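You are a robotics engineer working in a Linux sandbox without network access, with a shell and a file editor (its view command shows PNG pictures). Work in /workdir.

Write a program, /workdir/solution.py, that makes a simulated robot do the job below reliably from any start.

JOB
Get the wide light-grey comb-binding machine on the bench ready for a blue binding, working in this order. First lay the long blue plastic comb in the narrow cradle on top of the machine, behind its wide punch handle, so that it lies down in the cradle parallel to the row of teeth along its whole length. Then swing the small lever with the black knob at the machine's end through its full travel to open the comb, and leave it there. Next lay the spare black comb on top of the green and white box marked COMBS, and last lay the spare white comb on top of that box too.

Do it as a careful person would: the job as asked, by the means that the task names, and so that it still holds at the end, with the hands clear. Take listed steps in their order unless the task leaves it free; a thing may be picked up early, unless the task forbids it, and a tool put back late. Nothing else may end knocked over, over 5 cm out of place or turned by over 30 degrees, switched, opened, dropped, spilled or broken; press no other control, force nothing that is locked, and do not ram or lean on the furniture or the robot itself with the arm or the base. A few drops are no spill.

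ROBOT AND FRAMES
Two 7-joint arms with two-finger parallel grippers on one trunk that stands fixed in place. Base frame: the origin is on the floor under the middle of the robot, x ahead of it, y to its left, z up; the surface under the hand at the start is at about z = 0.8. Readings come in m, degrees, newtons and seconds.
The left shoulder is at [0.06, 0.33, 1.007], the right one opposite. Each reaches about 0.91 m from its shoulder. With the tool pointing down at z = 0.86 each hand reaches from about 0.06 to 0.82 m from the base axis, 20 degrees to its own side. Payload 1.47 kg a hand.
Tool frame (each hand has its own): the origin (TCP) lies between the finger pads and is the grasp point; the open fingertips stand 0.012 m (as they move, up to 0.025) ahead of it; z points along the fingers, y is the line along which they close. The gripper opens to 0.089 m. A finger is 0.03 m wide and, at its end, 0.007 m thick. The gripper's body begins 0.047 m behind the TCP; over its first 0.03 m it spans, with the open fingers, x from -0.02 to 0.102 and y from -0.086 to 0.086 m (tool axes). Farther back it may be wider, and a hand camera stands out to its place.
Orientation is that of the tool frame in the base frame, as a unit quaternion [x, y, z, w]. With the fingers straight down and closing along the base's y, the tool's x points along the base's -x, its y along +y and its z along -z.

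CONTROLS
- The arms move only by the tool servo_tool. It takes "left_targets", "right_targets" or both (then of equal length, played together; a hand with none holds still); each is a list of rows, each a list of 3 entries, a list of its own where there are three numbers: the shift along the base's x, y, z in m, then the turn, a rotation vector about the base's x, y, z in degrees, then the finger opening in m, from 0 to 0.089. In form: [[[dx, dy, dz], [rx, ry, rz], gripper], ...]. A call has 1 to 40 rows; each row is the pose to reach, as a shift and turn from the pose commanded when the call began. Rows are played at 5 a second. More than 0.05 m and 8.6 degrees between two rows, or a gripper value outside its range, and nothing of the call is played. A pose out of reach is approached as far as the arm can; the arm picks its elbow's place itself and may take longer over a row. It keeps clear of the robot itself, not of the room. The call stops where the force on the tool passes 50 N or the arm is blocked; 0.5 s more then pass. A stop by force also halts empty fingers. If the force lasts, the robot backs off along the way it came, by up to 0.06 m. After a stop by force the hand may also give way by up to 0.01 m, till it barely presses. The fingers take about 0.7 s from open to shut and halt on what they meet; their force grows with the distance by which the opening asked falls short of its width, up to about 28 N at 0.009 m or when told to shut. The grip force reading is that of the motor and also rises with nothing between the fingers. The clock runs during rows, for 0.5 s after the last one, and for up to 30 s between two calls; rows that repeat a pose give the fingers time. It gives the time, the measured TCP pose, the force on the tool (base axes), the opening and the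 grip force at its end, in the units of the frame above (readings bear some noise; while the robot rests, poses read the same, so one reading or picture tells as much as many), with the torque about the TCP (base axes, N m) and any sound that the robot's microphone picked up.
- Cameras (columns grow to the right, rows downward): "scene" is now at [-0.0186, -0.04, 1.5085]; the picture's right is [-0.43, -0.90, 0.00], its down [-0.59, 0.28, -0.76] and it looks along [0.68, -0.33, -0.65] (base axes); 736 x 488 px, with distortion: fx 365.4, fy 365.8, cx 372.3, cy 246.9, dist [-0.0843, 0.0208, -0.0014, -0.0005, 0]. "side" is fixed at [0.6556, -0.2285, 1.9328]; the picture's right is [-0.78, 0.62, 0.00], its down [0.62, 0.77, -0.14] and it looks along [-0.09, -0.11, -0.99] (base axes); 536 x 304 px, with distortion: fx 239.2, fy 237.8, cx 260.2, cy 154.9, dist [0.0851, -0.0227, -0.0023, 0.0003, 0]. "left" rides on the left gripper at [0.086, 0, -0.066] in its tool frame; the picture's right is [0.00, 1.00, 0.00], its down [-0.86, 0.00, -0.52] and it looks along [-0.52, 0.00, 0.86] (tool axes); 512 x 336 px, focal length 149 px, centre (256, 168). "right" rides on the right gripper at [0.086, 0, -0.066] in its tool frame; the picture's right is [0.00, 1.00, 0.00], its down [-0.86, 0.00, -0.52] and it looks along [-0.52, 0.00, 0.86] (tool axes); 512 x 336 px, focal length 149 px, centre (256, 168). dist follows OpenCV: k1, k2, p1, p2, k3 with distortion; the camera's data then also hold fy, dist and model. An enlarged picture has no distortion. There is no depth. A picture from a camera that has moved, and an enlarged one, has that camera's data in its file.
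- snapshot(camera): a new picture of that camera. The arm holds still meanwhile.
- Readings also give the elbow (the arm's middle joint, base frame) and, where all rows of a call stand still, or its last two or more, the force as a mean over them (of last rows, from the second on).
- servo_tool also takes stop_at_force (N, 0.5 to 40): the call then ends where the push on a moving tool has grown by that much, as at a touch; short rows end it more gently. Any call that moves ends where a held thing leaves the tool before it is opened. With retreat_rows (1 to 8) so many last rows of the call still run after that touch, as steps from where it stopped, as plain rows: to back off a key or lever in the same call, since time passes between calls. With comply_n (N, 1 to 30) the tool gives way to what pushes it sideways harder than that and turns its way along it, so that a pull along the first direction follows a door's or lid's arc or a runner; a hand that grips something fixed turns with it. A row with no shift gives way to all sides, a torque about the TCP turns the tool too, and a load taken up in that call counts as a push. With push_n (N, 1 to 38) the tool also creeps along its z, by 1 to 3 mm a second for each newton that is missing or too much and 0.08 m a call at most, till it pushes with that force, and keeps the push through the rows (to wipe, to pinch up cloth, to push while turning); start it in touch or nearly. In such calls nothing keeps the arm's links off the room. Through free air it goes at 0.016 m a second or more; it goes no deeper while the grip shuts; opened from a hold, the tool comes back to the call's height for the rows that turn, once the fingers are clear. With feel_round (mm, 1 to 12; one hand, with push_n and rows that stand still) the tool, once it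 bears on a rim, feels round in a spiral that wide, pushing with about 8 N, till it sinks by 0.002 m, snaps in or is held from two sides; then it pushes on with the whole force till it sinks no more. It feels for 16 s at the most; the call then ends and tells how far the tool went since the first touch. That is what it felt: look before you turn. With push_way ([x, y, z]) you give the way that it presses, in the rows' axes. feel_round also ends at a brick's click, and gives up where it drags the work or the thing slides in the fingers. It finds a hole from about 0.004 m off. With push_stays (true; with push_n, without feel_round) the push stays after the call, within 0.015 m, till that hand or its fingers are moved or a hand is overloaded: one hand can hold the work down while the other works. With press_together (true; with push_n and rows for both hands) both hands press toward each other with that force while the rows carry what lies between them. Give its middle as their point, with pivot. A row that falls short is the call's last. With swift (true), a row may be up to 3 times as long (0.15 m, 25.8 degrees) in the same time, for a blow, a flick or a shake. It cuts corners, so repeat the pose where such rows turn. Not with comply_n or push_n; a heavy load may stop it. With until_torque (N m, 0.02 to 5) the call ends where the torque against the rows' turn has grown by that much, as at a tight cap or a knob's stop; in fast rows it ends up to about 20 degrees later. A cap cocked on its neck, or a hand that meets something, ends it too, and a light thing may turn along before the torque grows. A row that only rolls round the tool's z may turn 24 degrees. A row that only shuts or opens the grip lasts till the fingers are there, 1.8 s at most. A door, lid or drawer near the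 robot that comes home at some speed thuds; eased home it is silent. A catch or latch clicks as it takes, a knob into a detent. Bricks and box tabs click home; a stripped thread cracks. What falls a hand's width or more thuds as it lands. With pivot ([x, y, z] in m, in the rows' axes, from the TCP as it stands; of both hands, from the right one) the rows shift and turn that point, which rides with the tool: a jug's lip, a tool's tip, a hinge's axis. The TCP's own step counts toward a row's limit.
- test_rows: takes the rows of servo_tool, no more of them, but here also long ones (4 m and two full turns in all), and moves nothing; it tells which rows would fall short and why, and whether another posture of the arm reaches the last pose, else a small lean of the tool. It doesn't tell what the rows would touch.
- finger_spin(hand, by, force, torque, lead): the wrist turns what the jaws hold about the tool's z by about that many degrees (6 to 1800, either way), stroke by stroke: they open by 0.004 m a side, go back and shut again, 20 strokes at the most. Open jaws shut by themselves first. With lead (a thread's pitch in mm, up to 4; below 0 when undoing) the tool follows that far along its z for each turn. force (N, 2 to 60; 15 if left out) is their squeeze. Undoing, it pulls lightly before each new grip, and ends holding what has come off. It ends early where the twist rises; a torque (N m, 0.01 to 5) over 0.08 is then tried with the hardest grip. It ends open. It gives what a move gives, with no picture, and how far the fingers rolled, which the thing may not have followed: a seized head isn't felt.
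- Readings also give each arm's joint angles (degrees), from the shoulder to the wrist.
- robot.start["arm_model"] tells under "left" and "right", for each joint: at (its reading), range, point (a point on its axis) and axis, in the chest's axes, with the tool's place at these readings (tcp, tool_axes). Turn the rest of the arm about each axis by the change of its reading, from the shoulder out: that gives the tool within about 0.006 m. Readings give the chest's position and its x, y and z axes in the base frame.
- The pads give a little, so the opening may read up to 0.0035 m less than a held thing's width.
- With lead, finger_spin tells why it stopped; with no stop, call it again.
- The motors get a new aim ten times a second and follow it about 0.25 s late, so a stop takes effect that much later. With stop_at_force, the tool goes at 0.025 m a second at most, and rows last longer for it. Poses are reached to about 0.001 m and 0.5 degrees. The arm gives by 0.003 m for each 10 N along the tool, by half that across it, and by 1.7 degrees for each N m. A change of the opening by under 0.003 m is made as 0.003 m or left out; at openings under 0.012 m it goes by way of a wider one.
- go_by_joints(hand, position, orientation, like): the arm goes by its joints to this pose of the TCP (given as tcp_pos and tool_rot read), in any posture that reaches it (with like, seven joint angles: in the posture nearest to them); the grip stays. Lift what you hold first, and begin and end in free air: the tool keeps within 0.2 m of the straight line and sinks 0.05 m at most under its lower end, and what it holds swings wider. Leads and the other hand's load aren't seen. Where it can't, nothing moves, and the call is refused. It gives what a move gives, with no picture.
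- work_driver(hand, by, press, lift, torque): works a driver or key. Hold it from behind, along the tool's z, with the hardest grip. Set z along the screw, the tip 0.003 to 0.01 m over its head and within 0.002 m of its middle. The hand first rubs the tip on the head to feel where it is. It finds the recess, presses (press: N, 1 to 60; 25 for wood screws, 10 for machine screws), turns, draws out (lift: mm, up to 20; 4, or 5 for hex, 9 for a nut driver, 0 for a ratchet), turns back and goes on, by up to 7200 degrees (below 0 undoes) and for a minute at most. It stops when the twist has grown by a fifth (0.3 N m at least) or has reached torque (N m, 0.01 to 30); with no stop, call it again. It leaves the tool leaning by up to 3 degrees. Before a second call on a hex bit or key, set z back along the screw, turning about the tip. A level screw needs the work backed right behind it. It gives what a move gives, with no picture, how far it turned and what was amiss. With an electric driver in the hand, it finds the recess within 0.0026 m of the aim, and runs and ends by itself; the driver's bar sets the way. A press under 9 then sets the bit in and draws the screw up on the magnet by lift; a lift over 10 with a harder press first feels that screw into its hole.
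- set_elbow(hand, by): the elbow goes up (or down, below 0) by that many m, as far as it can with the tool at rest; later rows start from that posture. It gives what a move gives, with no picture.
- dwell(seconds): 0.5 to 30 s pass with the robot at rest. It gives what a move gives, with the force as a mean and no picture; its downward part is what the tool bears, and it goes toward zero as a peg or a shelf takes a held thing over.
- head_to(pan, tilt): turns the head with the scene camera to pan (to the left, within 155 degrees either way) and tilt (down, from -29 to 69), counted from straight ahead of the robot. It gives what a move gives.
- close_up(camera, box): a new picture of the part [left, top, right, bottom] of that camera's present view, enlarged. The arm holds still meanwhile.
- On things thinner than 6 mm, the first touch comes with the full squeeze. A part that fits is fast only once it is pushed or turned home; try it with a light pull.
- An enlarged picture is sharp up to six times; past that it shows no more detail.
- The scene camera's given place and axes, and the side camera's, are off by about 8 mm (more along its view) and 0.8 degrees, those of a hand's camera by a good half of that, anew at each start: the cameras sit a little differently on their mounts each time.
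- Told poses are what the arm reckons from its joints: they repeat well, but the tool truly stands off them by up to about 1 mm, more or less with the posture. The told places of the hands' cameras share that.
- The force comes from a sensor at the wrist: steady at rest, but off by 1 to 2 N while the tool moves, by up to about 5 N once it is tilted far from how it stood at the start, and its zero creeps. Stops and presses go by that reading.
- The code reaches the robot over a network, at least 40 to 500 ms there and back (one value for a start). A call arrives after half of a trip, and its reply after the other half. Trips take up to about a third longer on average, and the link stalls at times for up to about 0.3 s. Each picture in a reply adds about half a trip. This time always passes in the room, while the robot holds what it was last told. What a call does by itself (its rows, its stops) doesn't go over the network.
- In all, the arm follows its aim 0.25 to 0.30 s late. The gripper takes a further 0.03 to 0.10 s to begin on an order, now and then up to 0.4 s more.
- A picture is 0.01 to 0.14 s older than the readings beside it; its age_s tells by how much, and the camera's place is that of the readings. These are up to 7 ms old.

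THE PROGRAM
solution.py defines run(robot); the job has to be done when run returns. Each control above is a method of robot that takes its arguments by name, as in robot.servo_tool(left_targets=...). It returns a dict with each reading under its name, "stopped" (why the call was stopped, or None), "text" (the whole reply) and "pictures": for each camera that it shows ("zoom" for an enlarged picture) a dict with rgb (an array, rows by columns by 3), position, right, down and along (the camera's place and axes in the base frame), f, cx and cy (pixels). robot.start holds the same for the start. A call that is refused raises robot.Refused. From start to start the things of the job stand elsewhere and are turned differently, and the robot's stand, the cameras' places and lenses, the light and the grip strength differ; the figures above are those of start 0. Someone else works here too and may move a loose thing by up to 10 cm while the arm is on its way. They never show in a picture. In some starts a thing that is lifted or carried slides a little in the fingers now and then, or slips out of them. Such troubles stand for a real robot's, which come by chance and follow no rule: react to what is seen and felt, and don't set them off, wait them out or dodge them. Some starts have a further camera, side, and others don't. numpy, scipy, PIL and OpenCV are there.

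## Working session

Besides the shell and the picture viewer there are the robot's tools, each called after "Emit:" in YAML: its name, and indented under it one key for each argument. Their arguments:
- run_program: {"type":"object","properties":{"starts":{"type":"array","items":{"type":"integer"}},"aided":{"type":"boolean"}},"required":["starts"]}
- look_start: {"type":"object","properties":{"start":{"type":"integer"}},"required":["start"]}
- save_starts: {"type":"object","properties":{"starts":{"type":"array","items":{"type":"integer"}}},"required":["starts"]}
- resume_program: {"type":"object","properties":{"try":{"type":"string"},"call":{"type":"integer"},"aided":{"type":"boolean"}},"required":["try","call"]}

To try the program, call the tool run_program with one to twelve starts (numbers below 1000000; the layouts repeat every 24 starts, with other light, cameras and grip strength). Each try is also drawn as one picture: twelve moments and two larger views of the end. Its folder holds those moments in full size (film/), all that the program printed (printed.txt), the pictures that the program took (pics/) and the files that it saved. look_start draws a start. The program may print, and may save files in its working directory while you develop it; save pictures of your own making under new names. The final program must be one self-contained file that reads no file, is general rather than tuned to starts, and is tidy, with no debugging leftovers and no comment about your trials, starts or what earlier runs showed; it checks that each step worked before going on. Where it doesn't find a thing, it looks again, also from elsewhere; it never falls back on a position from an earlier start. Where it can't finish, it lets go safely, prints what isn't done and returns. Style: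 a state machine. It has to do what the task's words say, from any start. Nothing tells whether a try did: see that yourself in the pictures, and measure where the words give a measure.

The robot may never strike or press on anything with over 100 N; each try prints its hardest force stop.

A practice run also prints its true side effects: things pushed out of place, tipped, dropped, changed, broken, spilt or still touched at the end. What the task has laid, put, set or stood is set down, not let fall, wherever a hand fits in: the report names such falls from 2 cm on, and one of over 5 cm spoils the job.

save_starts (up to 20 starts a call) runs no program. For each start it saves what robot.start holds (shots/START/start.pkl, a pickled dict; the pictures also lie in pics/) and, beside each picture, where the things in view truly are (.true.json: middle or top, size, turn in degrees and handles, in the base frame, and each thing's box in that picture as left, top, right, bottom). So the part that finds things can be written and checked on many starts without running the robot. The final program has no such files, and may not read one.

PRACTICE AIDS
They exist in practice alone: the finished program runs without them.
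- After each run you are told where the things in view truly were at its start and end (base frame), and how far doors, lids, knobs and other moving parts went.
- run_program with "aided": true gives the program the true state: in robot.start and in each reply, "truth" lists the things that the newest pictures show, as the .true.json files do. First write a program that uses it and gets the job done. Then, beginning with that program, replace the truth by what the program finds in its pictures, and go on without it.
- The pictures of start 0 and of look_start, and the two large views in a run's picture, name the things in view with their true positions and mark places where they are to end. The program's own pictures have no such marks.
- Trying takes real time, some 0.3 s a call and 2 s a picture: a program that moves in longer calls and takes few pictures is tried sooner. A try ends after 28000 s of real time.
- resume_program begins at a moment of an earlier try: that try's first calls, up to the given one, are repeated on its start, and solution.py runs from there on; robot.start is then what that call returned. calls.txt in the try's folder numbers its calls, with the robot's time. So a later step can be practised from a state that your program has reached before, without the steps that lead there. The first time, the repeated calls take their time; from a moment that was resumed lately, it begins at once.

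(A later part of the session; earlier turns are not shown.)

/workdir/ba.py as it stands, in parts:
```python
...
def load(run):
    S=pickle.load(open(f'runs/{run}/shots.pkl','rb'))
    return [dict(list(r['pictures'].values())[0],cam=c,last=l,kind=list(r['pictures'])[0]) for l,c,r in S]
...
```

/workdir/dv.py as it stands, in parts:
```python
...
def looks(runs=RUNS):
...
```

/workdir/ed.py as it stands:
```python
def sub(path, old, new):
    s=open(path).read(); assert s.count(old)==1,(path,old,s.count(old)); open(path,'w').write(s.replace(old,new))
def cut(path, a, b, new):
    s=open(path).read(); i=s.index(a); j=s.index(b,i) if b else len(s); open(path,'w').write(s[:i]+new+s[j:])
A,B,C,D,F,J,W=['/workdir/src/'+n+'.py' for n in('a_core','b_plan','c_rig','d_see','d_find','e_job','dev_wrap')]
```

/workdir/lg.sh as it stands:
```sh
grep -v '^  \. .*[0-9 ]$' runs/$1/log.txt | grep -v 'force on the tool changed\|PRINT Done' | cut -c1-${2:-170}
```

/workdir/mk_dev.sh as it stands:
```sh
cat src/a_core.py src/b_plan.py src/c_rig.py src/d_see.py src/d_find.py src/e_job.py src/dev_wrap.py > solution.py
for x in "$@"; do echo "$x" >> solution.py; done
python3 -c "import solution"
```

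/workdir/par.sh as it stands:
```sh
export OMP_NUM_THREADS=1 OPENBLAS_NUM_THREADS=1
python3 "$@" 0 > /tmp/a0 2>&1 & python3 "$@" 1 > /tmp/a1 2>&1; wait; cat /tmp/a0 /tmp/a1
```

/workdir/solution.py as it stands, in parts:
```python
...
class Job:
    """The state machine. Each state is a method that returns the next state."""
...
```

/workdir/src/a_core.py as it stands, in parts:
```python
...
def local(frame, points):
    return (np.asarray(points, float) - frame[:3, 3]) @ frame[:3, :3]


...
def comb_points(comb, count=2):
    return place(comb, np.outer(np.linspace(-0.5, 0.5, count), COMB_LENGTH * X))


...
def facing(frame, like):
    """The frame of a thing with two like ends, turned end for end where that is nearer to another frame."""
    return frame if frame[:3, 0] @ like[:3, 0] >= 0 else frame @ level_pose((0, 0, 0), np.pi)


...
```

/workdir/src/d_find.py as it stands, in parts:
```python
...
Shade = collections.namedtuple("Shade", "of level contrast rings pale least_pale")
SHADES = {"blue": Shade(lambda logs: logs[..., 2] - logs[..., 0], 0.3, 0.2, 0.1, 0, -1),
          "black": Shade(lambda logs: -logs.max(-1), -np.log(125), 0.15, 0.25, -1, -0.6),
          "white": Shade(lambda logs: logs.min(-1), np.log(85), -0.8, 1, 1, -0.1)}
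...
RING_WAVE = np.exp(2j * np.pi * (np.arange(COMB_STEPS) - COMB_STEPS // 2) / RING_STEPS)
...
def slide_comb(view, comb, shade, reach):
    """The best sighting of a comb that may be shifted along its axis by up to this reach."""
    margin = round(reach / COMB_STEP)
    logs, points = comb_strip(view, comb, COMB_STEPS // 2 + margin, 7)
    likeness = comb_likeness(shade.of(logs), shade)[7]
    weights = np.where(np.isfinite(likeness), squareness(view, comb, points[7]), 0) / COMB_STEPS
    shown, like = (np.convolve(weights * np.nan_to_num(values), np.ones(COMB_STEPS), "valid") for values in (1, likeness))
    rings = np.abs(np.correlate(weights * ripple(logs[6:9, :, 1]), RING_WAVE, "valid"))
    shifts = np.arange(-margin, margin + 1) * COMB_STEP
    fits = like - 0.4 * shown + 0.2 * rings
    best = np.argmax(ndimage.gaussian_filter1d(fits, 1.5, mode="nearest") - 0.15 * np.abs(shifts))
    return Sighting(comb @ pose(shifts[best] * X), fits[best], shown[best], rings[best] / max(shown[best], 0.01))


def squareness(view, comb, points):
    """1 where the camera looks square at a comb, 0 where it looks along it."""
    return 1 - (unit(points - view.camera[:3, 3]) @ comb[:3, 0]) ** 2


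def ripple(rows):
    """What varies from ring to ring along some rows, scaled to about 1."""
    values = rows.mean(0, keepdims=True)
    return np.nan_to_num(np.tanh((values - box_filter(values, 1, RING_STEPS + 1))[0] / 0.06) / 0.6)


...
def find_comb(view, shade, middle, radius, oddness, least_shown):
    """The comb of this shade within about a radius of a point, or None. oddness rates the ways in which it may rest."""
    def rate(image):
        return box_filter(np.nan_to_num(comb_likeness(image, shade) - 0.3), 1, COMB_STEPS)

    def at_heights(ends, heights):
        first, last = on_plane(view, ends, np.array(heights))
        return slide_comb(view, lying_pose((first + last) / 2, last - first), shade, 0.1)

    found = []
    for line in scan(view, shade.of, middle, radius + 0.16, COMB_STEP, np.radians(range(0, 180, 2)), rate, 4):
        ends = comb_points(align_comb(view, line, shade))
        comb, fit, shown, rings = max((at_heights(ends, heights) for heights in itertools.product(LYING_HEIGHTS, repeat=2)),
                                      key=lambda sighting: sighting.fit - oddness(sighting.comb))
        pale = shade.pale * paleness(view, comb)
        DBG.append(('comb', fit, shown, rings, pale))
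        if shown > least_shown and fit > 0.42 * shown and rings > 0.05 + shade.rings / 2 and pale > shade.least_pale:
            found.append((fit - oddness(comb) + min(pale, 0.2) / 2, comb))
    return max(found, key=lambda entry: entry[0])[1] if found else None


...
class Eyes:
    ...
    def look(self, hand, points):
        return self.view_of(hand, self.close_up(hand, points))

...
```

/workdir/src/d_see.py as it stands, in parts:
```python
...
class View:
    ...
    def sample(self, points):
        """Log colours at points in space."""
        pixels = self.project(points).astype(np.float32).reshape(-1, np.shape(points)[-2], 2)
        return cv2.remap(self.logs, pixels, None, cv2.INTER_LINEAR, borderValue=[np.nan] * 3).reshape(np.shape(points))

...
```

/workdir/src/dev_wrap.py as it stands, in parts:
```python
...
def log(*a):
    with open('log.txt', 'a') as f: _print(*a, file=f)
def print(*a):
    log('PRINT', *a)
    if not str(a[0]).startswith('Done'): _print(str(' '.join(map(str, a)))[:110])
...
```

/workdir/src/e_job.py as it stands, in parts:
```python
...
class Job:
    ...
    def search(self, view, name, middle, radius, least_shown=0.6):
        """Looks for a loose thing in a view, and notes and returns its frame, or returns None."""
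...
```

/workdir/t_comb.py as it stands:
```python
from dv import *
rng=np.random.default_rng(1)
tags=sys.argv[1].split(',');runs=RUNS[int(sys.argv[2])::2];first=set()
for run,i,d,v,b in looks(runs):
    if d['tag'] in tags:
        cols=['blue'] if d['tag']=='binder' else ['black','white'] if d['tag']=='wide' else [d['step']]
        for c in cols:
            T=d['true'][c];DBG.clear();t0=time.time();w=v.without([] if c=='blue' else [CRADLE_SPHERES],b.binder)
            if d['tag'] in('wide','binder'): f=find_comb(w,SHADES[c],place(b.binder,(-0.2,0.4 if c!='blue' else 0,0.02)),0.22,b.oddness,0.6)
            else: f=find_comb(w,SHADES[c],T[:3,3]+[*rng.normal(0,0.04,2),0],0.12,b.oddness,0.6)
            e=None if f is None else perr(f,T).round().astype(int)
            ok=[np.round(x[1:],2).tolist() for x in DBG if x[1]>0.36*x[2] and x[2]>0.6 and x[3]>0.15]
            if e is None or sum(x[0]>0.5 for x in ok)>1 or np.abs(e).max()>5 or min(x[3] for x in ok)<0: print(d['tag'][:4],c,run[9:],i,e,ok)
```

```bash
cd /workdir && python3 - <<'E'
from ed import *
sub(F,"rings > 0.05 + shade.rings / 2 and","rings > 0.55 * shade.rings and")
sub(F,"logs[..., 0], 0.3, 0.2, 0.1, 0, -1)","logs[..., 0], 0.3, 0.2, 0, 0, -1)")
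sub(F,"-np.log(125), 0.15, 0.25, -1","-np.log(125), 0.15, 0.3, -1")
E
time sh par.sh t_comb.py inspect,wide,binder | cut -c1-200; sh mk_dev.sh
```

```text
wide white 1 1 [-1  2  0  0  0] [[0.64, 0.93, 0.98, 0.41], [0.57, 0.94, 0.81, -0.52]]
insp black 1 15 [ 5 -2  0 -1  0] [[0.5, 0.87, 0.29, -0.04]]
bind blue 4 0 [ 0 -6  0  0  0] [[0.53, 0.98, 0.65, 0.0]]
wide black 4 1 [1 2 0 0 0] [[0.68, 0.96, 0.85, 0.59], [0.43, 0.89, 0.97, -0.65]]
insp black 4 13 [ 0 -4  0 -1  0] [[0.49, 0.85, 0.38, -0.21]]
insp white 4 18 [9 2 0 0 0] [[0.6, 0.87, 1.01, 1.19], [0.46, 0.85, 0.91, 0.89]]
bind blue 7 0 [-2 -8  0  0  0] [[0.63, 0.98, 0.28, 0.0]]
wide white 7 1 [3 1 0 0 0] [[0.65, 0.94, 1.08, 0.38], [0.6, 0.96, 0.94, -0.41]]
bind blue 7 19 [-2 -5  0 -1  0] [[0.76, 0.95, 1.01, 0.0], [0.57, 0.93, 0.84, 0.0]]
bind blue 13 0 [-2 -8  0  0  0] [[0.65, 0.98, 0.35, 0.0]]
wide white 13 1 [0 3 0 1 0] [[0.63, 0.93, 1.0, 0.35], [0.59, 0.96, 0.93, -0.44]]
bind blue 17 0 [-5 -9  0  0  0] [[0.68, 0.98, 0.58, 0.0]]
wide black 17 1 [3 0 0 0 0] [[0.7, 0.95, 0.95, -0.16], [0.67, 0.93, 0.88, 0.68]]
wide white 17 1 [43 -3  0  1  0] [[0.49, 0.8, 0.99, 0.38]]
insp black 17 13 [ 3 -2  0  0  0] [[0.53, 0.86, 0.5, 0.16], [0.64, 0.94, 0.96, -0.13], [0.4, 0.73, 0.66, 0.22]]
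insp white 17 20 [ 6  0  0 -1  0] [[0.6, 0.87, 0.97, 0.95]]
Traceback (most recent call last):
  File "/workdir/t_comb.py", line 13, in <module>
    if e is None or sum(x[0]>0.5 for x in ok)>1 or np.abs(e).max()>5 or min(x[3] for x in ok)<0: print(d['tag'][:4],c,run[9:],i,e,ok)
                                                                        ~~~^^^^^^^^^^^^^^^^^^
ValueError: min() iterable argument is empty
real	0m59.554s
user	1m2.566s
sys	0m2.324s
```

```bash
cd /workdir && sed -i 's/ and x\[3\]>0.15\]/ and x[3]>(0 if c=="blue" else 0.15)]/' t_comb.py && python3 t_comb.py binder 1 | cut -c1-200
```

```text
bind blue 5 0 [ 0 -6  0  0  0] [[0.62, 0.98, 0.22, 0.0], [0.38, 0.96, 0.11, 0.0]]
```

Emit:
run_program:
  starts: [8,10,13,18]
  aided: true

```text
start 8: the program ran to its end; ended at 362 s after 212 calls; force stops 0; side effects: none; picture: runs/014_start8/film.png
truly, at the start (base frame, m): binding comb middle [0.33, 0.3, 0.806], turned 90.0 degrees; comb cradle top [0.65, 0.3, 0.875], turned -90.0 degrees; comb opening lever middle [0.64, 0.112, 0.928], turned to 0.0 degrees (shut 0.0, open 70.0); binding comb middle [0.52, 0.54, 0.806], turned 0.0 degrees; comb box middle [0.414, 0.82, 0.83], turned 97.0 degrees; binding comb middle [0.52, 0.58, 0.806], turned 0.0 degrees; comb binder lever middle [0.491, 0.3, 1.011], turned to -0.0 degrees (shut 0.0, open 55.0); ink pad middle [0.586, -0.02, 0.808], turned -90.0 degrees; rubber stamp middle [0.576, -0.15, 0.839], turned -90.0 degrees; comb binder middle [0.535, 0.3, 0.846], turned -90.0 degrees
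truly, at the end (base frame, m): binding comb middle [0.651, 0.301, 0.881], turned 90.0 degrees; comb cradle top [0.65, 0.3, 0.875], turned -90.0 degrees; comb opening lever middle [0.567, 0.112, 0.877], turned to 70.0 degrees (shut 0.0, open 70.0); binding comb middle [0.392, 0.817, 0.866], turned 97.0 degrees; comb box middle [0.414, 0.82, 0.83], turned 97.0 degrees; binding comb middle [0.433, 0.826, 0.866], turned 97.0 degrees
truly, parts that move: comb opening lever turns from 0 (shut) to 70 (open) degrees: 0 at the start, 0 to 70 on the way, 70 at the end; comb binder lever turns from 0 (shut) to 55 (open) degrees: -0 at the start, -0 to -0 on the way, -0 at the end; sharpener crank turns from 0 (shut) to 360 (open) degrees: 0 at the start, 0 to 0 on the way, 0 at the end; time stamp print bar slides from 0 (shut) to 2 (open) mm: -0 at the start, -0 to -0 on the way, -0 at the end; check writer lever turns from 0 (shut) to 55 (open) degrees: -0 at the start, -0 to -0 on the way, -0 at the end
take: the blue comb is not where it was

start 10: the program ran to its end; ended at 313 s after 180 calls; force stops 0; side effects: none; picture: runs/014_start10/film.png
truly, at the start (base frame, m): binding comb middle [0.23, 0.0, 0.806], turned 90.0 degrees; comb cradle top [0.55, 0.0, 0.875], turned -90.0 degrees; comb opening lever middle [0.54, -0.188, 0.928], turned to 0.0 degrees (shut 0.0, open 70.0); binding comb middle [0.42, 0.24, 0.806], turned 0.0 degrees; comb box middle [0.347, 0.447, 0.83], turned 91.0 degrees; binding comb middle [0.42, 0.28, 0.806], turned 0.0 degrees; comb binder lever middle [0.391, 0.0, 1.011], turned to -0.0 degrees (shut 0.0, open 55.0); comb binder middle [0.435, 0.0, 0.846], turned -90.0 degrees; ink pad middle [0.486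, -0.32, 0.808], turned -90.0 degrees
truly, at the end (base frame, m): binding comb middle [0.549, 0.0, 0.881], turned 90.0 degrees; comb cradle top [0.55, 0.0, 0.875], turned -90.0 degrees; comb opening lever middle [0.467, -0.188, 0.877], turned to 70.0 degrees (shut 0.0, open 70.0); binding comb middle [0.327, 0.443, 0.866], turned 90.0 degrees; comb box middle [0.347, 0.447, 0.83], turned 91.0 degrees; binding comb middle [0.369, 0.448, 0.866], turned 91.0 degrees
truly, parts that move: comb opening lever turns from 0 (shut) to 70 (open) degrees: 0 at the start, 0 to 70 on the way, 70 at the end; comb binder lever turns from 0 (shut) to 55 (open) degrees: -0 at the start, -0 to -0 on the way, -0 at the end; time stamp print bar slides from 0 (shut) to 2 (open) mm: -0 at the start, -0 to -0 on the way, -0 at the end; sharpener crank turns from 0 (shut) to 360 (open) degrees: 0 at the start, 0 to 0 on the way, 0 at the end; check writer lever turns from 0 (shut) to 55 (open) degrees: -0 at the start, -0 to -0 on the way, -0 at the end; bench window right lock lever turns from 0 (shut) to 140 (open) degrees: -0 at the start, -0 to -0 on the way, -0 at the end; bench window left lock lever turns from 0 (shut) to 140 (open) degrees: -0 at the start, -0 to -0 on the way, -0 at the end; seal embosser lever turns from 0 (shut) to 55 (open) degrees: -0 at the start, -0 to -0 on the way, -0 at the end

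start 13: the program ran to its end; ended at 384 s after 213 calls; force stops 0; side effects: none; picture: runs/014_start13/film.png
truly, at the start (base frame, m): binding comb middle [0.375, -0.375, 0.806], turned 45.0 degrees; comb cradle top [0.601, -0.601, 0.875], turned -135.0 degrees; comb opening lever middle [0.461, -0.727, 0.928], turned to 0.0 degrees (shut 0.0, open 70.0); binding comb middle [0.679, -0.339, 0.806], turned -45.0 degrees; comb box middle [0.756, -0.068, 0.83], turned -114.0 degrees; binding comb middle [0.707, -0.311, 0.806], turned -45.0 degrees; comb binder lever middle [0.489, -0.488, 1.011], turned to -0.0 degrees (shut 0.0, open 55.0)
truly, at the end (base frame, m): binding comb middle [0.602, -0.6, 0.881], turned 45.0 degrees; comb cradle top [0.601, -0.601, 0.875], turned -135.0 degrees; comb opening lever middle [0.41, -0.675, 0.877], turned to 70.0 degrees (shut 0.0, open 70.0); binding comb middle [0.774, -0.077, 0.866], turned 66.0 degrees; comb box middle [0.756, -0.068, 0.83], turned -114.0 degrees; binding comb middle [0.738, -0.059, 0.866], turned 66.0 degrees
truly, parts that move: comb opening lever turns from 0 (shut) to 70 (open) degrees: 0 at the start, 0 to 70 on the way, 70 at the end; comb binder lever turns from 0 (shut) to 55 (open) degrees: -0 at the start, -0 to -0 on the way, -0 at the end; check writer lever turns from 0 (shut) to 55 (open) degrees: -0 at the start, -0 to -0 on the way, -0 at the end; time stamp print bar slides from 0 (shut) to 2 (open) mm: -0 at the start, -0 to -0 on the way, -0 at the end; bench window right crank turns from 0 (shut) to 1440 (open) degrees: 0 at the start, 0 to 0 on the way, 0 at the end; sharpener crank turns from 0 (shut) to 360 (open) degrees: 0 at the start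, 0 to 0 on the way, 0 at the end
take: the black comb is not in the fingers

start 18: the program ran to its end; ended at 415 s after 206 calls; force stops 0; side effects: none; picture: runs/014_start18/film.png
truly, at the start (base frame, m): binding comb middle [0.25, -0.58, 0.806], turned 0.0 degrees; comb cradle top [0.25, -0.9, 0.875], turned 180.0 degrees; comb opening lever middle [0.062, -0.89, 0.928], turned to 0.0 degrees (shut 0.0, open 70.0); binding comb middle [0.49, -0.77, 0.806], turned -90.0 degrees; comb box middle [0.713, -0.629, 0.83], turned -153.0 degrees; binding comb middle [0.53, -0.77, 0.806], turned -90.0 degrees; comb binder lever middle [0.25, -0.741, 1.011], turned to -0.0 degrees (shut 0.0, open 55.0)
truly, at the end (base frame, m): binding comb middle [0.248, -0.899, 0.881], turned 0.0 degrees; comb cradle top [0.25, -0.9, 0.875], turned 180.0 degrees; comb opening lever middle [0.062, -0.817, 0.877], turned to 70.0 degrees (shut 0.0, open 70.0); binding comb middle [0.719, -0.652, 0.866], turned 27.0 degrees; comb box middle [0.713, -0.629, 0.83], turned -153.0 degrees; binding comb middle [0.704, -0.611, 0.866], turned 28.0 degrees
truly, parts that move: comb opening lever turns from 0 (shut) to 70 (open) degrees: 0 at the start, 0 to 70 on the way, 70 at the end; comb binder lever turns from 0 (shut) to 55 (open) degrees: -0 at the start, -0 to -0 on the way, -0 at the end; time stamp print bar slides from 0 (shut) to 2 (open) mm: -0 at the start, -0 to -0 on the way, -0 at the end; check writer lever turns from 0 (shut) to 55 (open) degrees: -0 at the start, -0 to -0 on the way, -0 at the end; bench window right crank turns from 0 (shut) to 1440 (open) degrees: 0 at the start, 0 to 0 on the way, 0 at the end; sharpener crank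 turns from 0 (shut) to 360 (open) degrees: 0 at the start, 0 to 0 on the way, 0 at the end
take: the fingers did not come down beside the comb
```

```bash
cd /workdir && sh lg.sh 014_start13 200; echo ======; sh lg.sh 014_start18 200
```

```text
STATE survey None 0 
  spot_binder #1 [7.0, -0.8, 0.0, -0.1, 0.0] mount[0.94,1.0] mount[0.96,1.0] votes[0.34,0.99,1.67,1.68,1.66,1.66]
STATE measure_binder None 0 
  find_binder #2 [2.3, 1.8, 0.0, 0.4, 0.0] binder[0.91,1.0]
STATE find_things blue 30 
  find_box #3 [-1.0, 0.8, 0.0, 0.2, 0.0] box[0.98,1.0,0.93]
  find_comb #3 ('blue', None) comb[0.31,0.42,0.75,-0.0] comb[0.3,0.42,0.63,-0.0]
  find_comb #3 ('white', [2.6, 3.6, 0.0, 0.6, 0.0]) comb[0.64,0.96,1.01,-0.25] comb[0.63,0.96,1.01,0.3]
  find_comb #3 ('black', [3.6, 1.7, 0.0, 0.5, 0.0]) comb[0.72,0.96,1.02,0.31]
  find_comb #4 ('blue', [-1.3, -4.9, 0.0, 0.9, 0.0]) comb[0.59,0.97,0.12,-0.0]
STATE locate blue 53 
  find_comb #5 ('blue', [0.9, -4.3, 0.0, 0.5, 0.0]) comb[0.67,0.95,0.56,-0.0] comb[0.34,0.9,0.47,0.0] comb[0.38,0.92,0.24,-0.0]
  find_comb #6 ('black', None) comb[0.29,0.48,0.65,-0.19] comb[0.29,0.47,0.72,-0.31]
STATE approach blue 61 
  plan_grasp #6 ('right', 0.0, 0.0, [0.0, 0.0]) 
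  track_comb #7 [0.9, -2.8, 0.0, 1.1, 0.0] track[0.52,0.67,0.0,0.3] wave[0.37]
STATE take blue 72 
  feel -1.6
  track_comb #8 [1.8, -1.3, 0.0, 0.5, 0.0] track[0.24,0.33,0.0,0.3] wave[0.84]
STATE carry blue 87 
STATE aim blue 95 
   TRUE blue off [-1.  0. -3.] tilt 0
  track_binder #9 [0.8, 1.8, 0.0, 0.5, 0.0] wave[0.99] track binder[0.81,0.41]
STATE lay blue 95 
  feel -1.3
STATE locate blue 111 
   TRUE blue off [ -1.   1. -84.] tilt 0
  find_comb #10 ('blue', [0.5, -4.8, 0.0, 1.0, 0.0]) comb[0.75,0.95,1.0,-0.0] comb[0.38,0.73,0.7,0.0]
  find_comb #11 ('black', [1.5, -3.2, 0.0, 0.6, 0.0]) comb[0.52,0.89,0.63,-0.15]
STATE swing_lever lever 120 
  find_lever #12 (2.0, 0) lever[1.25]
  find_lever #13 (72.0, 70) lever[0.83]
STATE locate black 148 
  find_comb #14 ('black', [1.6, 0.4, 0.0, 0.5, 0.0]) comb[0.68,0.94,0.86,0.38]
  find_box #15 None box[0.7,0.27,1.0] box[0.97,0.3,0.98] box[0.54,0.3,0.95]
  find_comb #16 ('blue', None) comb[0.32,0.44,0.67,0.0] comb[0.33,0.45,0.66,0.0]
  find_comb #17 ('white', [0.3, 2.7, 0.0, 0.4, 0.0]) comb[0.68,0.94,1.07,0.26] comb[0.36,0.9,0.73,0.27]
STATE approach black 160 
  plan_grasp #17 ('right', 1.52, 0.06, [-30.0, 0.0]) 
  track_comb #18 [1.3, 1.3, 0.0, 1.1, 0.0] track[0.55,0.83,0.24,0.24] wave[0.88]
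STATE take black 175 
  feel -2.1
  track_comb #19 [0.7, 2.4, 0.0, 0.6, 0.0] track[0.33,0.53,0.0,0.24] wave[0.83]
  . 194.1 servo r [0.6412, -0.2994, 0.9034] F [0.9, -1.5, 0.1] w 0.0  stopped in row 4 (right hand): the held thing left the tool; the commanded pose is now the measured one
PRINT take: the black comb is not in the fingers
STATE recover black 194 
STATE locate black 200 
  find_comb #20 ('black', [1.4, -1.7, 0.0, -0.0, 0.0]) comb[0.69,0.93,0.96,0.6]
  find_box #21 [1.2, -1.0, 0.0, 0.2, 0.0] box[0.99,1.0,0.92]
  find_comb #22 ('blue', None) 
  find_comb #23 ('white', [0.2, 2.4, 0.0, 0.6, 0.0]) comb[0.63,0.93,1.07,0.42]
STATE approach black 210 
  plan_grasp #23 ('right', 1.52, 0.06, [-30.0, 0.0]) 
  track_comb #24 [1.2, 1.0, 0.0, 0.6, 0.0] track[0.55,0.83,0.24,0.42] wave[0.9]
STATE take black 223 
  feel -2.2
  track_comb #25 [0.4, 0.4, 0.0, 0.9, 0.0] track[0.32,0.52,0.0,0.12] wave[0.79]
STATE carry black 242 
STATE lay black 249 
  feel 1.3
  contrast 0.85
STATE locate black 265 
  find_comb #27 ('black', None) comb[0.43,0.94,0.16,0.8] comb[0.37,0.94,0.21,-0.57]
STATE find_things black 274 
  find_comb #28 ('black', [-0.8, -0.1, 0.0, 0.3, 0.0]) comb[0.58,0.81,0.9,0.93] comb[0.36,0.58,0.82,0.13]
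STATE locate black 279 
  find_comb #29 ('black', [1.4, -0.5, 0.0, 0.1, 0.0]) comb[0.49,0.94,0.39,0.31] comb[0.37,0.94,0.17,-0.58]
  find_box #30 [-1.1, 0.2, 0.0, 0.2, 0.0] box[0.98,0.93,0.93]
  find_comb #31 ('white', None) comb[0.51,0.71,1.08,0.23]
STATE locate white 288 
  find_comb #32 ('white', [0.2, 2.7, 0.0, 0.6, 0.0]) comb[0.69,0.94,1.09,0.26] comb[0.35,0.88,0.64,0.3]
  find_box #33 None box[0.71,0.23,0.81] box[0.51,0.33,0.77] box[0.8,0.23,0.98] box[0.95,0.23,0.98]
  find_comb #34 ('black', None) 
STATE approach white 299 
  plan_grasp #34 ('right', 1.12, 0.05, [-20.0, 0.0]) 
  track_comb #35 [0.8, 3.0, 0.0, 0.8, 0.0] track[0.54,0.8,0.24,0.06] wave[0.95]
STATE take white 312 
  feel -1.6
  track_comb #36 [0.2, 1.5, 0.0, 0.6, 0.0] track[0.26,0.48,0.0,0.18] wave[0.89]
STATE carry white 331 
STATE lay white 337 
  feel 0.3
  contrast 0.87
STATE locate white 354 
  find_comb #38 ('white', [4.3, -1.0, 0.0, 0.3, 0.0]) comb[0.7,0.94,1.04,0.73]
  find_box #39 [-1.6, -0.3, 0.0, 0.2, 0.0] box[0.98,0.87,0.87]
  find_comb #40 ('black', None) comb[0.42,0.95,0.09,0.89] comb[0.35,0.86,0.17,-0.4] comb[0.36,0.94,0.23,1.09]
STATE review None 361 
  find_comb #41 ('blue', [0.5, -4.8, 0.0, 0.8, 0.0]) comb[0.75,0.94,1.0,0.0] comb[0.35,0.9,0.81,0.0]
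STATE finish None 375 
END 384 cpu 104
======
STATE survey None 0 
  spot_binder #1 [-10.9, 9.1, 0.0, 0.2, 0.0] mount[1.0,1.0] mount[1.0,1.0] votes[0.22,0.36,0.22,0.59,0.48,0.76]
STATE measure_binder None 0 
  find_binder #2 [-0.1, 0.3, 0.0, 0.4, 0.0] binder[0.95,1.0]
STATE find_things blue 31 
  find_box #3 [1.7, -0.0, 0.0, 0.7, 0.0] box[0.98,1.0,0.96]
  find_comb #3 ('blue', None) 
  find_comb #3 ('white', [1.8, 1.4, 0.0, 0.4, 0.0]) comb[0.68,0.96,0.98,0.36] comb[0.61,0.96,0.92,-0.42]
  find_comb #3 ('black', [1.8, -0.5, 0.0, 0.1, 0.0]) comb[0.7,0.96,0.82,0.38]
  find_comb #4 ('blue', [-1.5, -3.1, 0.0, -0.1, 0.0]) comb[0.69,0.97,0.69,0.0]
STATE locate blue 54 
  find_comb #5 ('blue', [-1.5, -2.7, 0.0, 0.1, 0.0]) comb[0.58,0.95,0.1,0.0] comb[0.41,0.93,0.19,-0.0] comb[0.28,0.9,0.17,0.0] comb[0.27,0.87,0.25,0.0]
  find_comb #6 ('black', None) comb[0.31,0.46,0.77,-0.19] comb[0.27,0.46,0.59,-0.14]
STATE approach blue 62 
  plan_grasp #6 ('right', 0.0, 0.0, [0.0, 0.0]) 
  track_comb #7 [0.8, -1.5, 0.0, 1.1, 0.0] track[0.5,0.68,0.0,0.36] wave[0.88]
STATE take blue 75 
  feel -2.1
  track_comb #8 [0.9, -2.4, 0.0, 0.5, 0.0] track[0.23,0.33,0.24,0.24] wave[0.96]
STATE carry blue 97 
STATE aim blue 106 
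   TRUE blue off [-3. -0.  0.] tilt 1
  track_binder #9 [-1.2, 0.5, 0.0, 0.3, 0.0] wave[0.99] track binder[0.81,0.39]
STATE lay blue 106 
  feel -2.3
STATE locate blue 126 
   TRUE blue off [  0.   0. -88.] tilt 0
  find_comb #10 ('blue', [-0.2, -3.2, 0.0, 0.8, 0.0]) comb[0.77,0.95,1.07,-0.0] comb[0.4,0.75,0.88,0.0] comb[0.38,0.73,0.67,0.0]
  find_comb #11 ('black', [-0.3, -3.5, 0.0, 0.3, 0.0]) comb[0.53,0.89,0.49,-0.12]
STATE swing_lever lever 136 
  find_lever #12 (0.5, 0) lever[1.32]
  find_lever #13 (70.5, 70) lever[1.08]
STATE locate black 167 
  find_comb #14 ('black', [-0.4, 0.6, 0.0, 0.3, 0.0]) comb[0.68,0.95,0.78,0.56] comb[0.25,0.95,0.01,0.24]
  find_box #15 None box[0.65,0.3,0.95] box[0.67,0.33,0.91] box[0.64,0.3,0.74] box[0.87,0.33,0.93]
  find_comb #16 ('blue', None) comb[0.31,0.44,0.46,-0.0] comb[0.31,0.43,0.56,-0.0]
  find_comb #17 ('white', [-0.6, 2.3, 0.0, 0.1, 0.0]) comb[0.7,0.94,1.09,0.34]
STATE approach black 180 
  plan_grasp #17 ('right', 1.52, 0.06, [-30.0, 0.0]) 
  track_comb #18 [-0.5, 0.3, 0.0, 0.4, 0.0] track[0.56,0.83,0.0,0.06] wave[0.87]
STATE take black 196 
  feel -3.4
  track_comb #19 [-0.5, 2.4, 0.0, -0.5, 0.0] track[0.36,0.59,0.0,0.42] wave[0.75]
STATE carry black 212 
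STATE lay black 219 
  feel -0.8
   TRUE black off [-2. -3.  1.] tilt 0
  contrast 0.89
STATE locate black 238 
  find_comb #21 ('black', None) comb[0.48,0.95,0.06,-0.08]
STATE find_things black 246 
  find_comb #22 ('black', [-1.5, 0.5, 0.0, 0.5, 0.0]) comb[0.56,0.86,0.72,1.1] comb[0.36,0.68,0.69,0.28]
STATE locate black 254 
  find_comb #23 ('black', [1.0, 0.6, 0.0, 0.9, 0.0]) comb[0.46,0.95,0.25,0.76] comb[0.28,0.87,0.03,-0.56]
  find_box #24 [-2.6, -0.8, 0.0, 0.8, 0.0] box[0.99,0.93,0.95]
  find_comb #25 ('white', None) comb[0.52,0.72,1.08,0.39]
STATE locate white 262 
  find_comb #26 ('white', [-0.6, 2.6, 0.0, 0.4, 0.0]) comb[0.71,0.94,1.1,0.36] comb[0.51,0.93,0.81,0.36]
  find_box #27 None box[0.59,0.23,1.0] box[0.62,0.27,0.95] box[0.62,0.27,0.76]
  find_comb #28 ('black', None) comb[0.26,0.79,0.05,-0.52]
STATE approach white 273 
  plan_grasp #28 ('right', 0.61, -0.04, [0.0, 0.0]) 
  track_comb #29 [-3.2, 1.7, 0.0, 0.5, 0.0] track[0.44,0.65,0.72,0.12] wave[1.06]
STATE take white 287 
  feel 9.7
PRINT take: the fingers did not come down beside the comb
STATE recover white 300 
STATE locate white 306 
   TRUE white off [-11.  66.   0.] tilt 0
  find_comb #30 ('white', [3.2, 2.6, 0.0, 0.2, 0.0]) comb[0.66,0.92,0.96,0.31] comb[0.31,0.63,0.89,0.34]
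  find_comb #31 ('white', [0.7, 2.0, 0.0, 0.3, 0.0]) comb[0.7,0.95,1.09,0.36]
  find_box #32 None box[0.55,0.37,0.95] box[0.81,0.4,0.95]
  find_comb #33 ('black', None) comb[0.28,0.92,0.05,0.62]
STATE approach white 324 
  plan_grasp #33 ('right', 0.8, 0.01, [-20.0, 0.0]) 
  track_comb #34 [-0.2, 2.3, 0.0, 0.4, 0.0] track[0.53,0.84,0.24,0.06] wave[0.97]
STATE take white 339 
  feel -2.4
  track_comb #35 [-0.7, 0.8, 0.0, 0.3, 0.0] track[0.27,0.46,1.67,0.18] wave[0.96]
STATE carry white 360 
STATE lay white 367 
  feel -0.5
   TRUE white off [-2. -2.  1.] tilt 0
  contrast 0.94
STATE locate white 385 
  find_comb #37 ('white', [2.3, 1.2, 0.0, 0.0, 0.0]) comb[0.71,0.95,1.1,0.98]
  find_box #38 [-2.6, -1.3, 0.0, 0.8, 0.0] box[0.99,0.87,0.91]
  find_comb #39 ('black', None) comb[0.48,0.95,0.06,0.43] comb[0.28,0.96,0.22,-0.6]
STATE review None 394 
  find_comb #40 ('blue', [-0.2, -3.2, 0.0, 0.7, 0.0]) comb[0.76,0.94,1.04,-0.0]
STATE finish None 406 
END 415 cpu 108
```

```bash
cd /workdir && cat mont.py && cat > sv.py <<'E'
import sys,pickle,cv2,numpy as np
ims=[]
for a in sys.argv[1:]:
    run,i=a.split(':')
    d=pickle.load(open(f'runs/{run}/looks.pkl','rb'))['log'][int(i)]
    im=np.ascontiguousarray(d['pic']['rgb'][...,::-1]);im=cv2.resize(im,(736,483),interpolation=cv2.INTER_CUBIC)
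    cv2.putText(im,a,(5,15),0,0.5,(0,0,255),1);ims.append(im)
while len(ims)%2 and len(ims)>1: ims.append(ims[0]*0)
cv2.imwrite('v/sv.png',np.vstack([np.hstack(ims[i:i+2]) for i in range(0,len(ims),2)]))
E
python3 sv.py 014_start13:27 014_start13:28 014_start18:21 014_start18:39
```

```text
import sys,cv2,numpy as np
def mont(files,out,cols,scale=1.0,labels=None):
    ims=[cv2.imread(f) if isinstance(f,str) else f for f in files]
    ims=[cv2.resize(i,None,fx=scale,fy=scale,interpolation=cv2.INTER_AREA if scale<1 else cv2.INTER_CUBIC) for i in ims]
    h=max(i.shape[0] for i in ims);w=max(i.shape[1] for i in ims)
    rows=(len(ims)+cols-1)//cols
    M=np.zeros((rows*h,cols*w,3),np.uint8)
    for k,i in enumerate(ims):
        if labels: 
            i=i.copy();cv2.putText(i,str(labels[k]),(4,16),0,0.55,(0,0,255),2)
        M[k//cols*h:k//cols*h+i.shape[0],k%cols*w:k%cols*w+i.shape[1]]=i
    cv2.imwrite(out,M)
if __name__=='__main__':
    mont(sys.argv[4:],sys.argv[1],int(sys.argv[2]),float(sys.argv[3]),[f.split('/')[-1][:-4] for f in sys.argv[4:]])
```

View /workdir/v/sv.png

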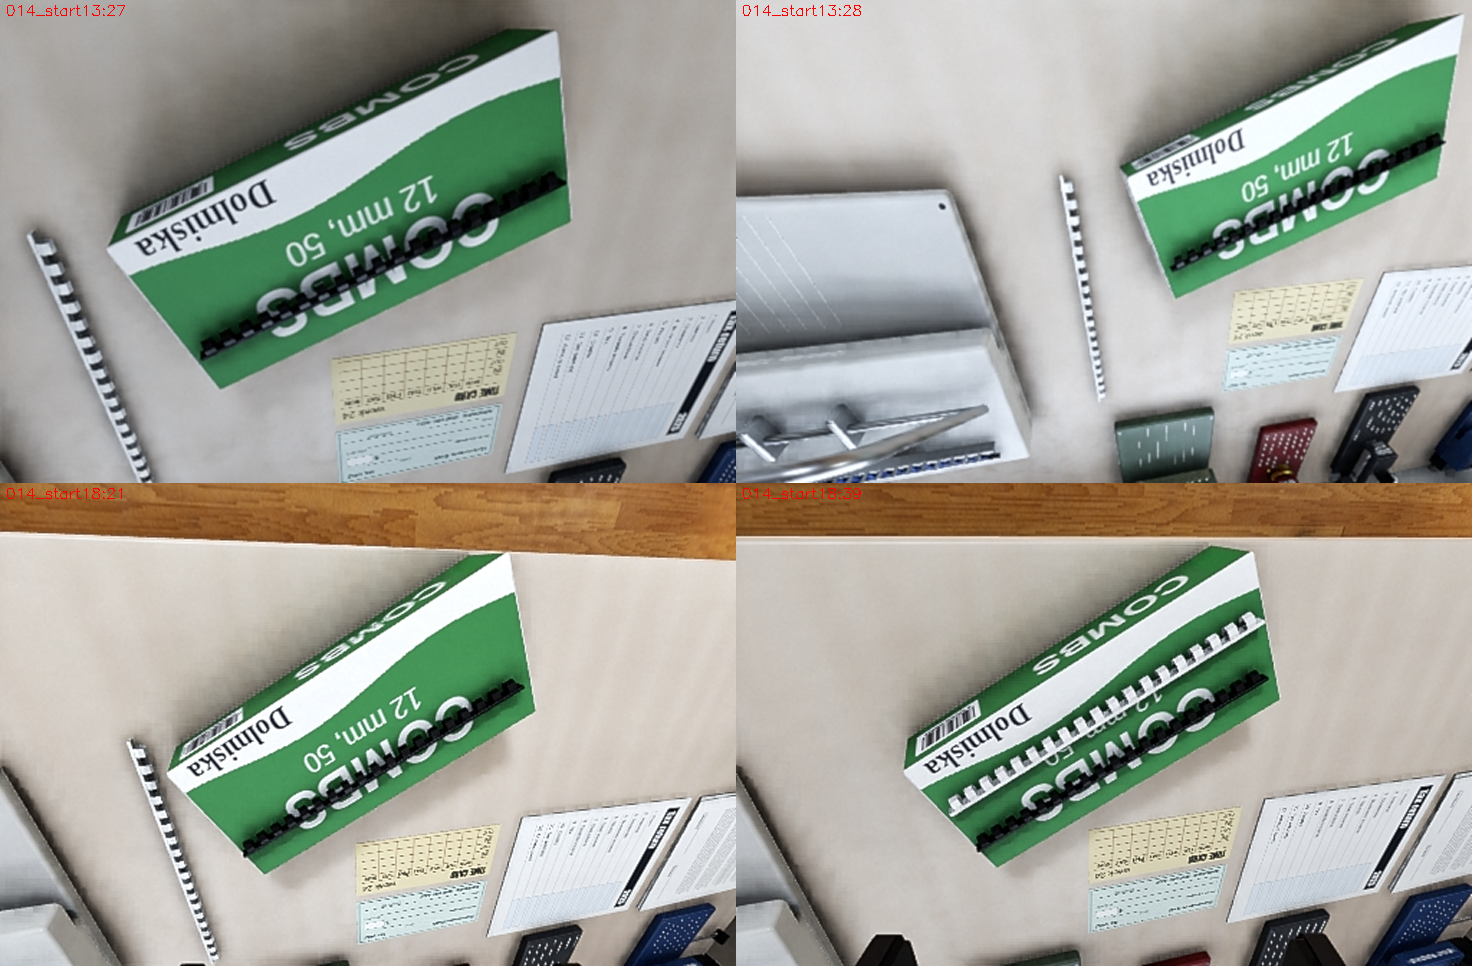

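```bash
cd /workdir && python3 - <<'E'
from ed import *
sub(F,"""    rings = np.abs(np.correlate(weights * ripple(logs[6:9, :, 1]), RING_WAVE, "valid"))
""","""    rings = np.max([np.abs(np.correlate(weights * ripple(logs[row:row + 3, :, 1]), RING_WAVE, "valid"))
                    for row in (4, 6, 8)], 0)
""")
E
cat > rp.py <<'E'
"""replay comb searches on logged looks: rp.py <runglob,...> <part>"""
import pickle,glob,sys,time,types,os
DBG=[]
for f in ('a_core','b_plan','c_rig','d_see','d_find','e_job'): exec(open(f'src/{f}.py').read())
np.set_printoptions(precision=2,suppress=True,linewidth=170)
def perr(f,t):
    f=facing(f,t);e=local(t,f[:3,3])*1000
    return np.r_[e,np.degrees(np.arcsin(f[:3,0]@t[:3,1])),np.degrees(np.arcsin(f[2,0]))]
def jobs(run):
    D=pickle.load(open(f'runs/{run}/looks.pkl','rb'))
    robot=types.SimpleNamespace(start=D['start']);job=Job(robot)
    for i,d in enumerate(D['log']):
        job.rig.readings.update(d['readings']);job.eyes.mounts=d['mounts'];job.hand=d['hand'];job.held=d['held'];job.step=d['step']
        vars(job.bench).update(copy.deepcopy(d['bench']))
        job.eyes.close_up=lambda *a,d=d:d['pic']
        yield i,d,job
def runs_of(pats):
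    return sorted(os.path.basename(os.path.dirname(p)) for g in pats.split(',') for p in glob.glob(f'runs/{g}/looks.pkl'))
if __name__=='__main__':
  n=bad=0
  for run in runs_of(sys.argv[1])[int(sys.argv[2])::2]:
    last=None
    for i,d,job in jobs(run):
        if d['state'] not in('locate','find_things','review','locate_box'): continue
        key=tuple(d['readings'][d['hand']+'_tcp_pos'])
        if key==last: continue
        last=key
        view=job.look(None);loose=dict(job.bench.loose)
        for c in SHADES:
            T=d['true'][c];w=view
            if c==d['step'] and d['held'] is not None: continue
            pts=comb_points(T,21);shown=np.mean(np.isfinite(view.sample(pts[None])[0,:,0])*squareness(view,T,pts))
            if shown<0.8 or c!='blue' and c!=d['step'] and d['state']=='review': continue
            if c=='blue' and d['step'] not in('blue',None): continue
            for know in (1,0):
                job.bench.loose=dict(loose) if know else {k:v for k,v in loose.items() if k=='box' or (k=='white' and c=='black')}
                DBG.clear();f=job.search(view,c,T[:3,3]+[0.02,0.02,0],0.12,0.6);n+=1
                e=None if f is None else perr(f,T).round().astype(int)
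                ok=[np.round(x[1:],2).tolist() for x in DBG if x[1]>0.3*x[2] and x[2]>0.6]
                if e is None or np.abs(e).max()>9: bad+=1;print(run,i,d['state'][:4],d['step'],c,know,e,ok)
  print(n,bad)
E
time sh par.sh rp.py '014_*' | cut -c1-220;  sh par.sh t_comb.py inspect,wide | cut -c1-200
```

```text
014_start10 21 loca black white 1 None []
014_start10 21 loca black white 0 None [[0.26, 0.66, 0.57, 0.34]]
64 2
68 0
wide white 1 1 [-1  2  0  0  0] [[0.64, 0.93, 0.98, 0.41], [0.57, 0.94, 0.81, -0.52]]
insp black 1 15 [ 2 -2  0 -1  0] [[0.52, 0.87, 0.39, -0.04]]
wide black 4 1 [1 2 0 0 0] [[0.69, 0.96, 0.91, 0.59], [0.45, 0.9, 1.05, -0.65]]
insp black 4 13 [ 0 -4  0 -1  0] [[0.5, 0.85, 0.43, -0.21]]
insp white 4 18 [9 2 0 0 0] [[0.6, 0.87, 1.01, 1.19], [0.34, 0.83, 0.16, 0.29], [0.47, 0.88, 0.96, 1.03]]
wide white 7 1 [3 1 0 0 0] [[0.65, 0.94, 1.08, 0.38], [0.6, 0.96, 0.94, -0.41]]
wide white 13 1 [0 3 0 1 0] [[0.63, 0.93, 1.0, 0.35], [0.59, 0.96, 0.93, -0.44]]
wide black 17 1 [3 0 0 0 0] [[0.7, 0.95, 0.95, -0.16], [0.68, 0.93, 0.96, 0.68]]
wide white 17 1 [43 -3  0  1  0] [[0.49, 0.8, 1.0, 0.38]]
insp black 17 13 [ 6 -2  0  0  0] [[0.56, 0.87, 0.65, 0.16], [0.64, 0.94, 0.96, -0.13], [0.41, 0.73, 0.69, 0.23]]
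insp white 17 20 [ 6  0  0 -1  0] [[0.6, 0.87, 1.01, 0.95]]
wide white 2 1 [-7  1  0  0  0] [[0.7, 0.96, 1.09, 0.38], [0.6, 0.96, 0.8, -0.46]]
insp black 2 13 [ 0 -1  0  0  0] [[0.63, 0.85, 0.97, -0.03]]
insp white 2 18 [2 1 0 0 0] [[0.59, 0.85, 0.99, 0.85], [0.49, 0.85, 0.85, 0.65], [0.57, 0.88, 1.02, 0.74]]
wide white 5 1 [1 0 0 1 0] [[0.65, 0.93, 1.11, 0.4], [0.58, 0.95, 0.91, -0.51]]
insp black 5 16 [ 1 -4  0 -1  0] [[0.5, 0.86, 0.45, 0.03], [0.32, 0.79, 0.42, -0.08]]
wide white 12 1 [-7  2  0  0  0] [[0.66, 0.96, 1.09, 0.26], [0.59, 0.96, 0.8, -0.46]]
insp black 12 13 [1 2 0 0 0] [[0.61, 0.86, 0.89, -0.08]]
insp white 12 18 [ 1  2  0 -1  0] [[0.6, 0.86, 0.94, 0.85], [0.6, 0.85, 0.98, 0.77]]
wide white 14 1 [-5 -1  0  0  0] [[0.67, 0.95, 1.09, 0.35], [0.57, 0.96, 0.85, -0.45]]
wide black 18 1 [-2  1  0  0  0] [[0.68, 0.92, 0.89, 0.35], [0.51, 0.71, 0.96, 0.51]]
wide white 18 1 [-7  2  0  0  0] [[0.64, 0.94, 0.95, 0.36], [0.57, 0.94, 0.88, -0.53]]
real	2m3.439s
user	3m57.284s
sys	0m1.176s
```

```bash
cd /workdir && sh mk_dev.sh "DROP_SIDE = True" && cat > sm.py <<'E'
"""short summary of dev logs: anomalies only"""
import sys,glob,re,ast
for f in sorted(p for g in sys.argv[1].split(',') for p in glob.glob(f'runs/{g}/log.txt')):
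    out=[];states=[];step=None
    for l in open(f):
        l=l.rstrip()
        if l.startswith('STATE'):
            w=l.split();states.append(w[1][:4] if w[1] not in('look_around','locate_box') else w[1]);step=w[2]
        elif l.startswith('PRINT') and 'Done:' not in l or 'REFUSED' in l or 'sound' in l or 'heard' in l: out.append(l[:150]);states.append('!')
        elif l.startswith('END'): out.append(l)
        elif l.startswith('  .') and 'stopped' in l and 'force on the tool changed' not in l: out.append(l[:150])
        else:
            m=re.match(r"\s+(\w+) #(\d+) (.*)",l)
            if not m: continue
            n,i,r=m.groups();v=re.match(r"(?:\('(\w+)', )?(None|\[.*?\])",r)
            if not v: continue
            c,e=v.group(1),v.group(2)
            if e=='None':
                if n in('track_comb','track_binder','find_binder','spot_binder','plan_grasp') or c==step and states[-1]!='find': out.append(l[:150])
            else:
                try: e=ast.literal_eval(e)
                except Exception: continue
                lim={'spot_binder':(25,25,9,3,9),'track_binder':(2,3,9,.7,9),'track_comb':(4,4,5,1.6,2),'find_comb':(12,10,5,2,2)}.get(n,(4,4,9,1.2,9))
                if any(abs(a)>b for a,b in zip(e,lim)): out.append(l[:150])
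    s=' '.join(states).replace('loca appr take carr aim lay loca','BLUE').replace('loca appr take carr lay loca','COMB')
    print('==',f.split('/')[1],s);print('\n'.join(out))
E
python3 sm.py '014_*'
```

```text
== 014_start10 surv meas find BLUE swin COMB COMB revi fini
END 313 cpu 81
== 014_start13 surv meas find BLUE swin loca appr take ! reco COMB find loca COMB revi fini
  . 194.1 servo r [0.6412, -0.2994, 0.9034] F [0.9, -1.5, 0.1] w 0.0  stopped in row 4 (right hand): the held thing left the tool; the commanded pose 
PRINT take: the black comb is not in the fingers
  find_comb #27 ('black', None) comb[0.43,0.94,0.16,0.8] comb[0.37,0.94,0.21,-0.57]
END 384 cpu 104
== 014_start18 surv meas find BLUE swin COMB find loca loca appr take ! reco COMB revi fini
  find_comb #21 ('black', None) comb[0.48,0.95,0.06,-0.08]
PRINT take: the fingers did not come down beside the comb
END 415 cpu 108
== 014_start8 surv meas find loca appr take ! reco BLUE swin COMB COMB revi fini
  track_comb #8 None track[-0.09,0.22,6.91,0.0]
PRINT take: the blue comb is not where it was
END 362 cpu 98
```

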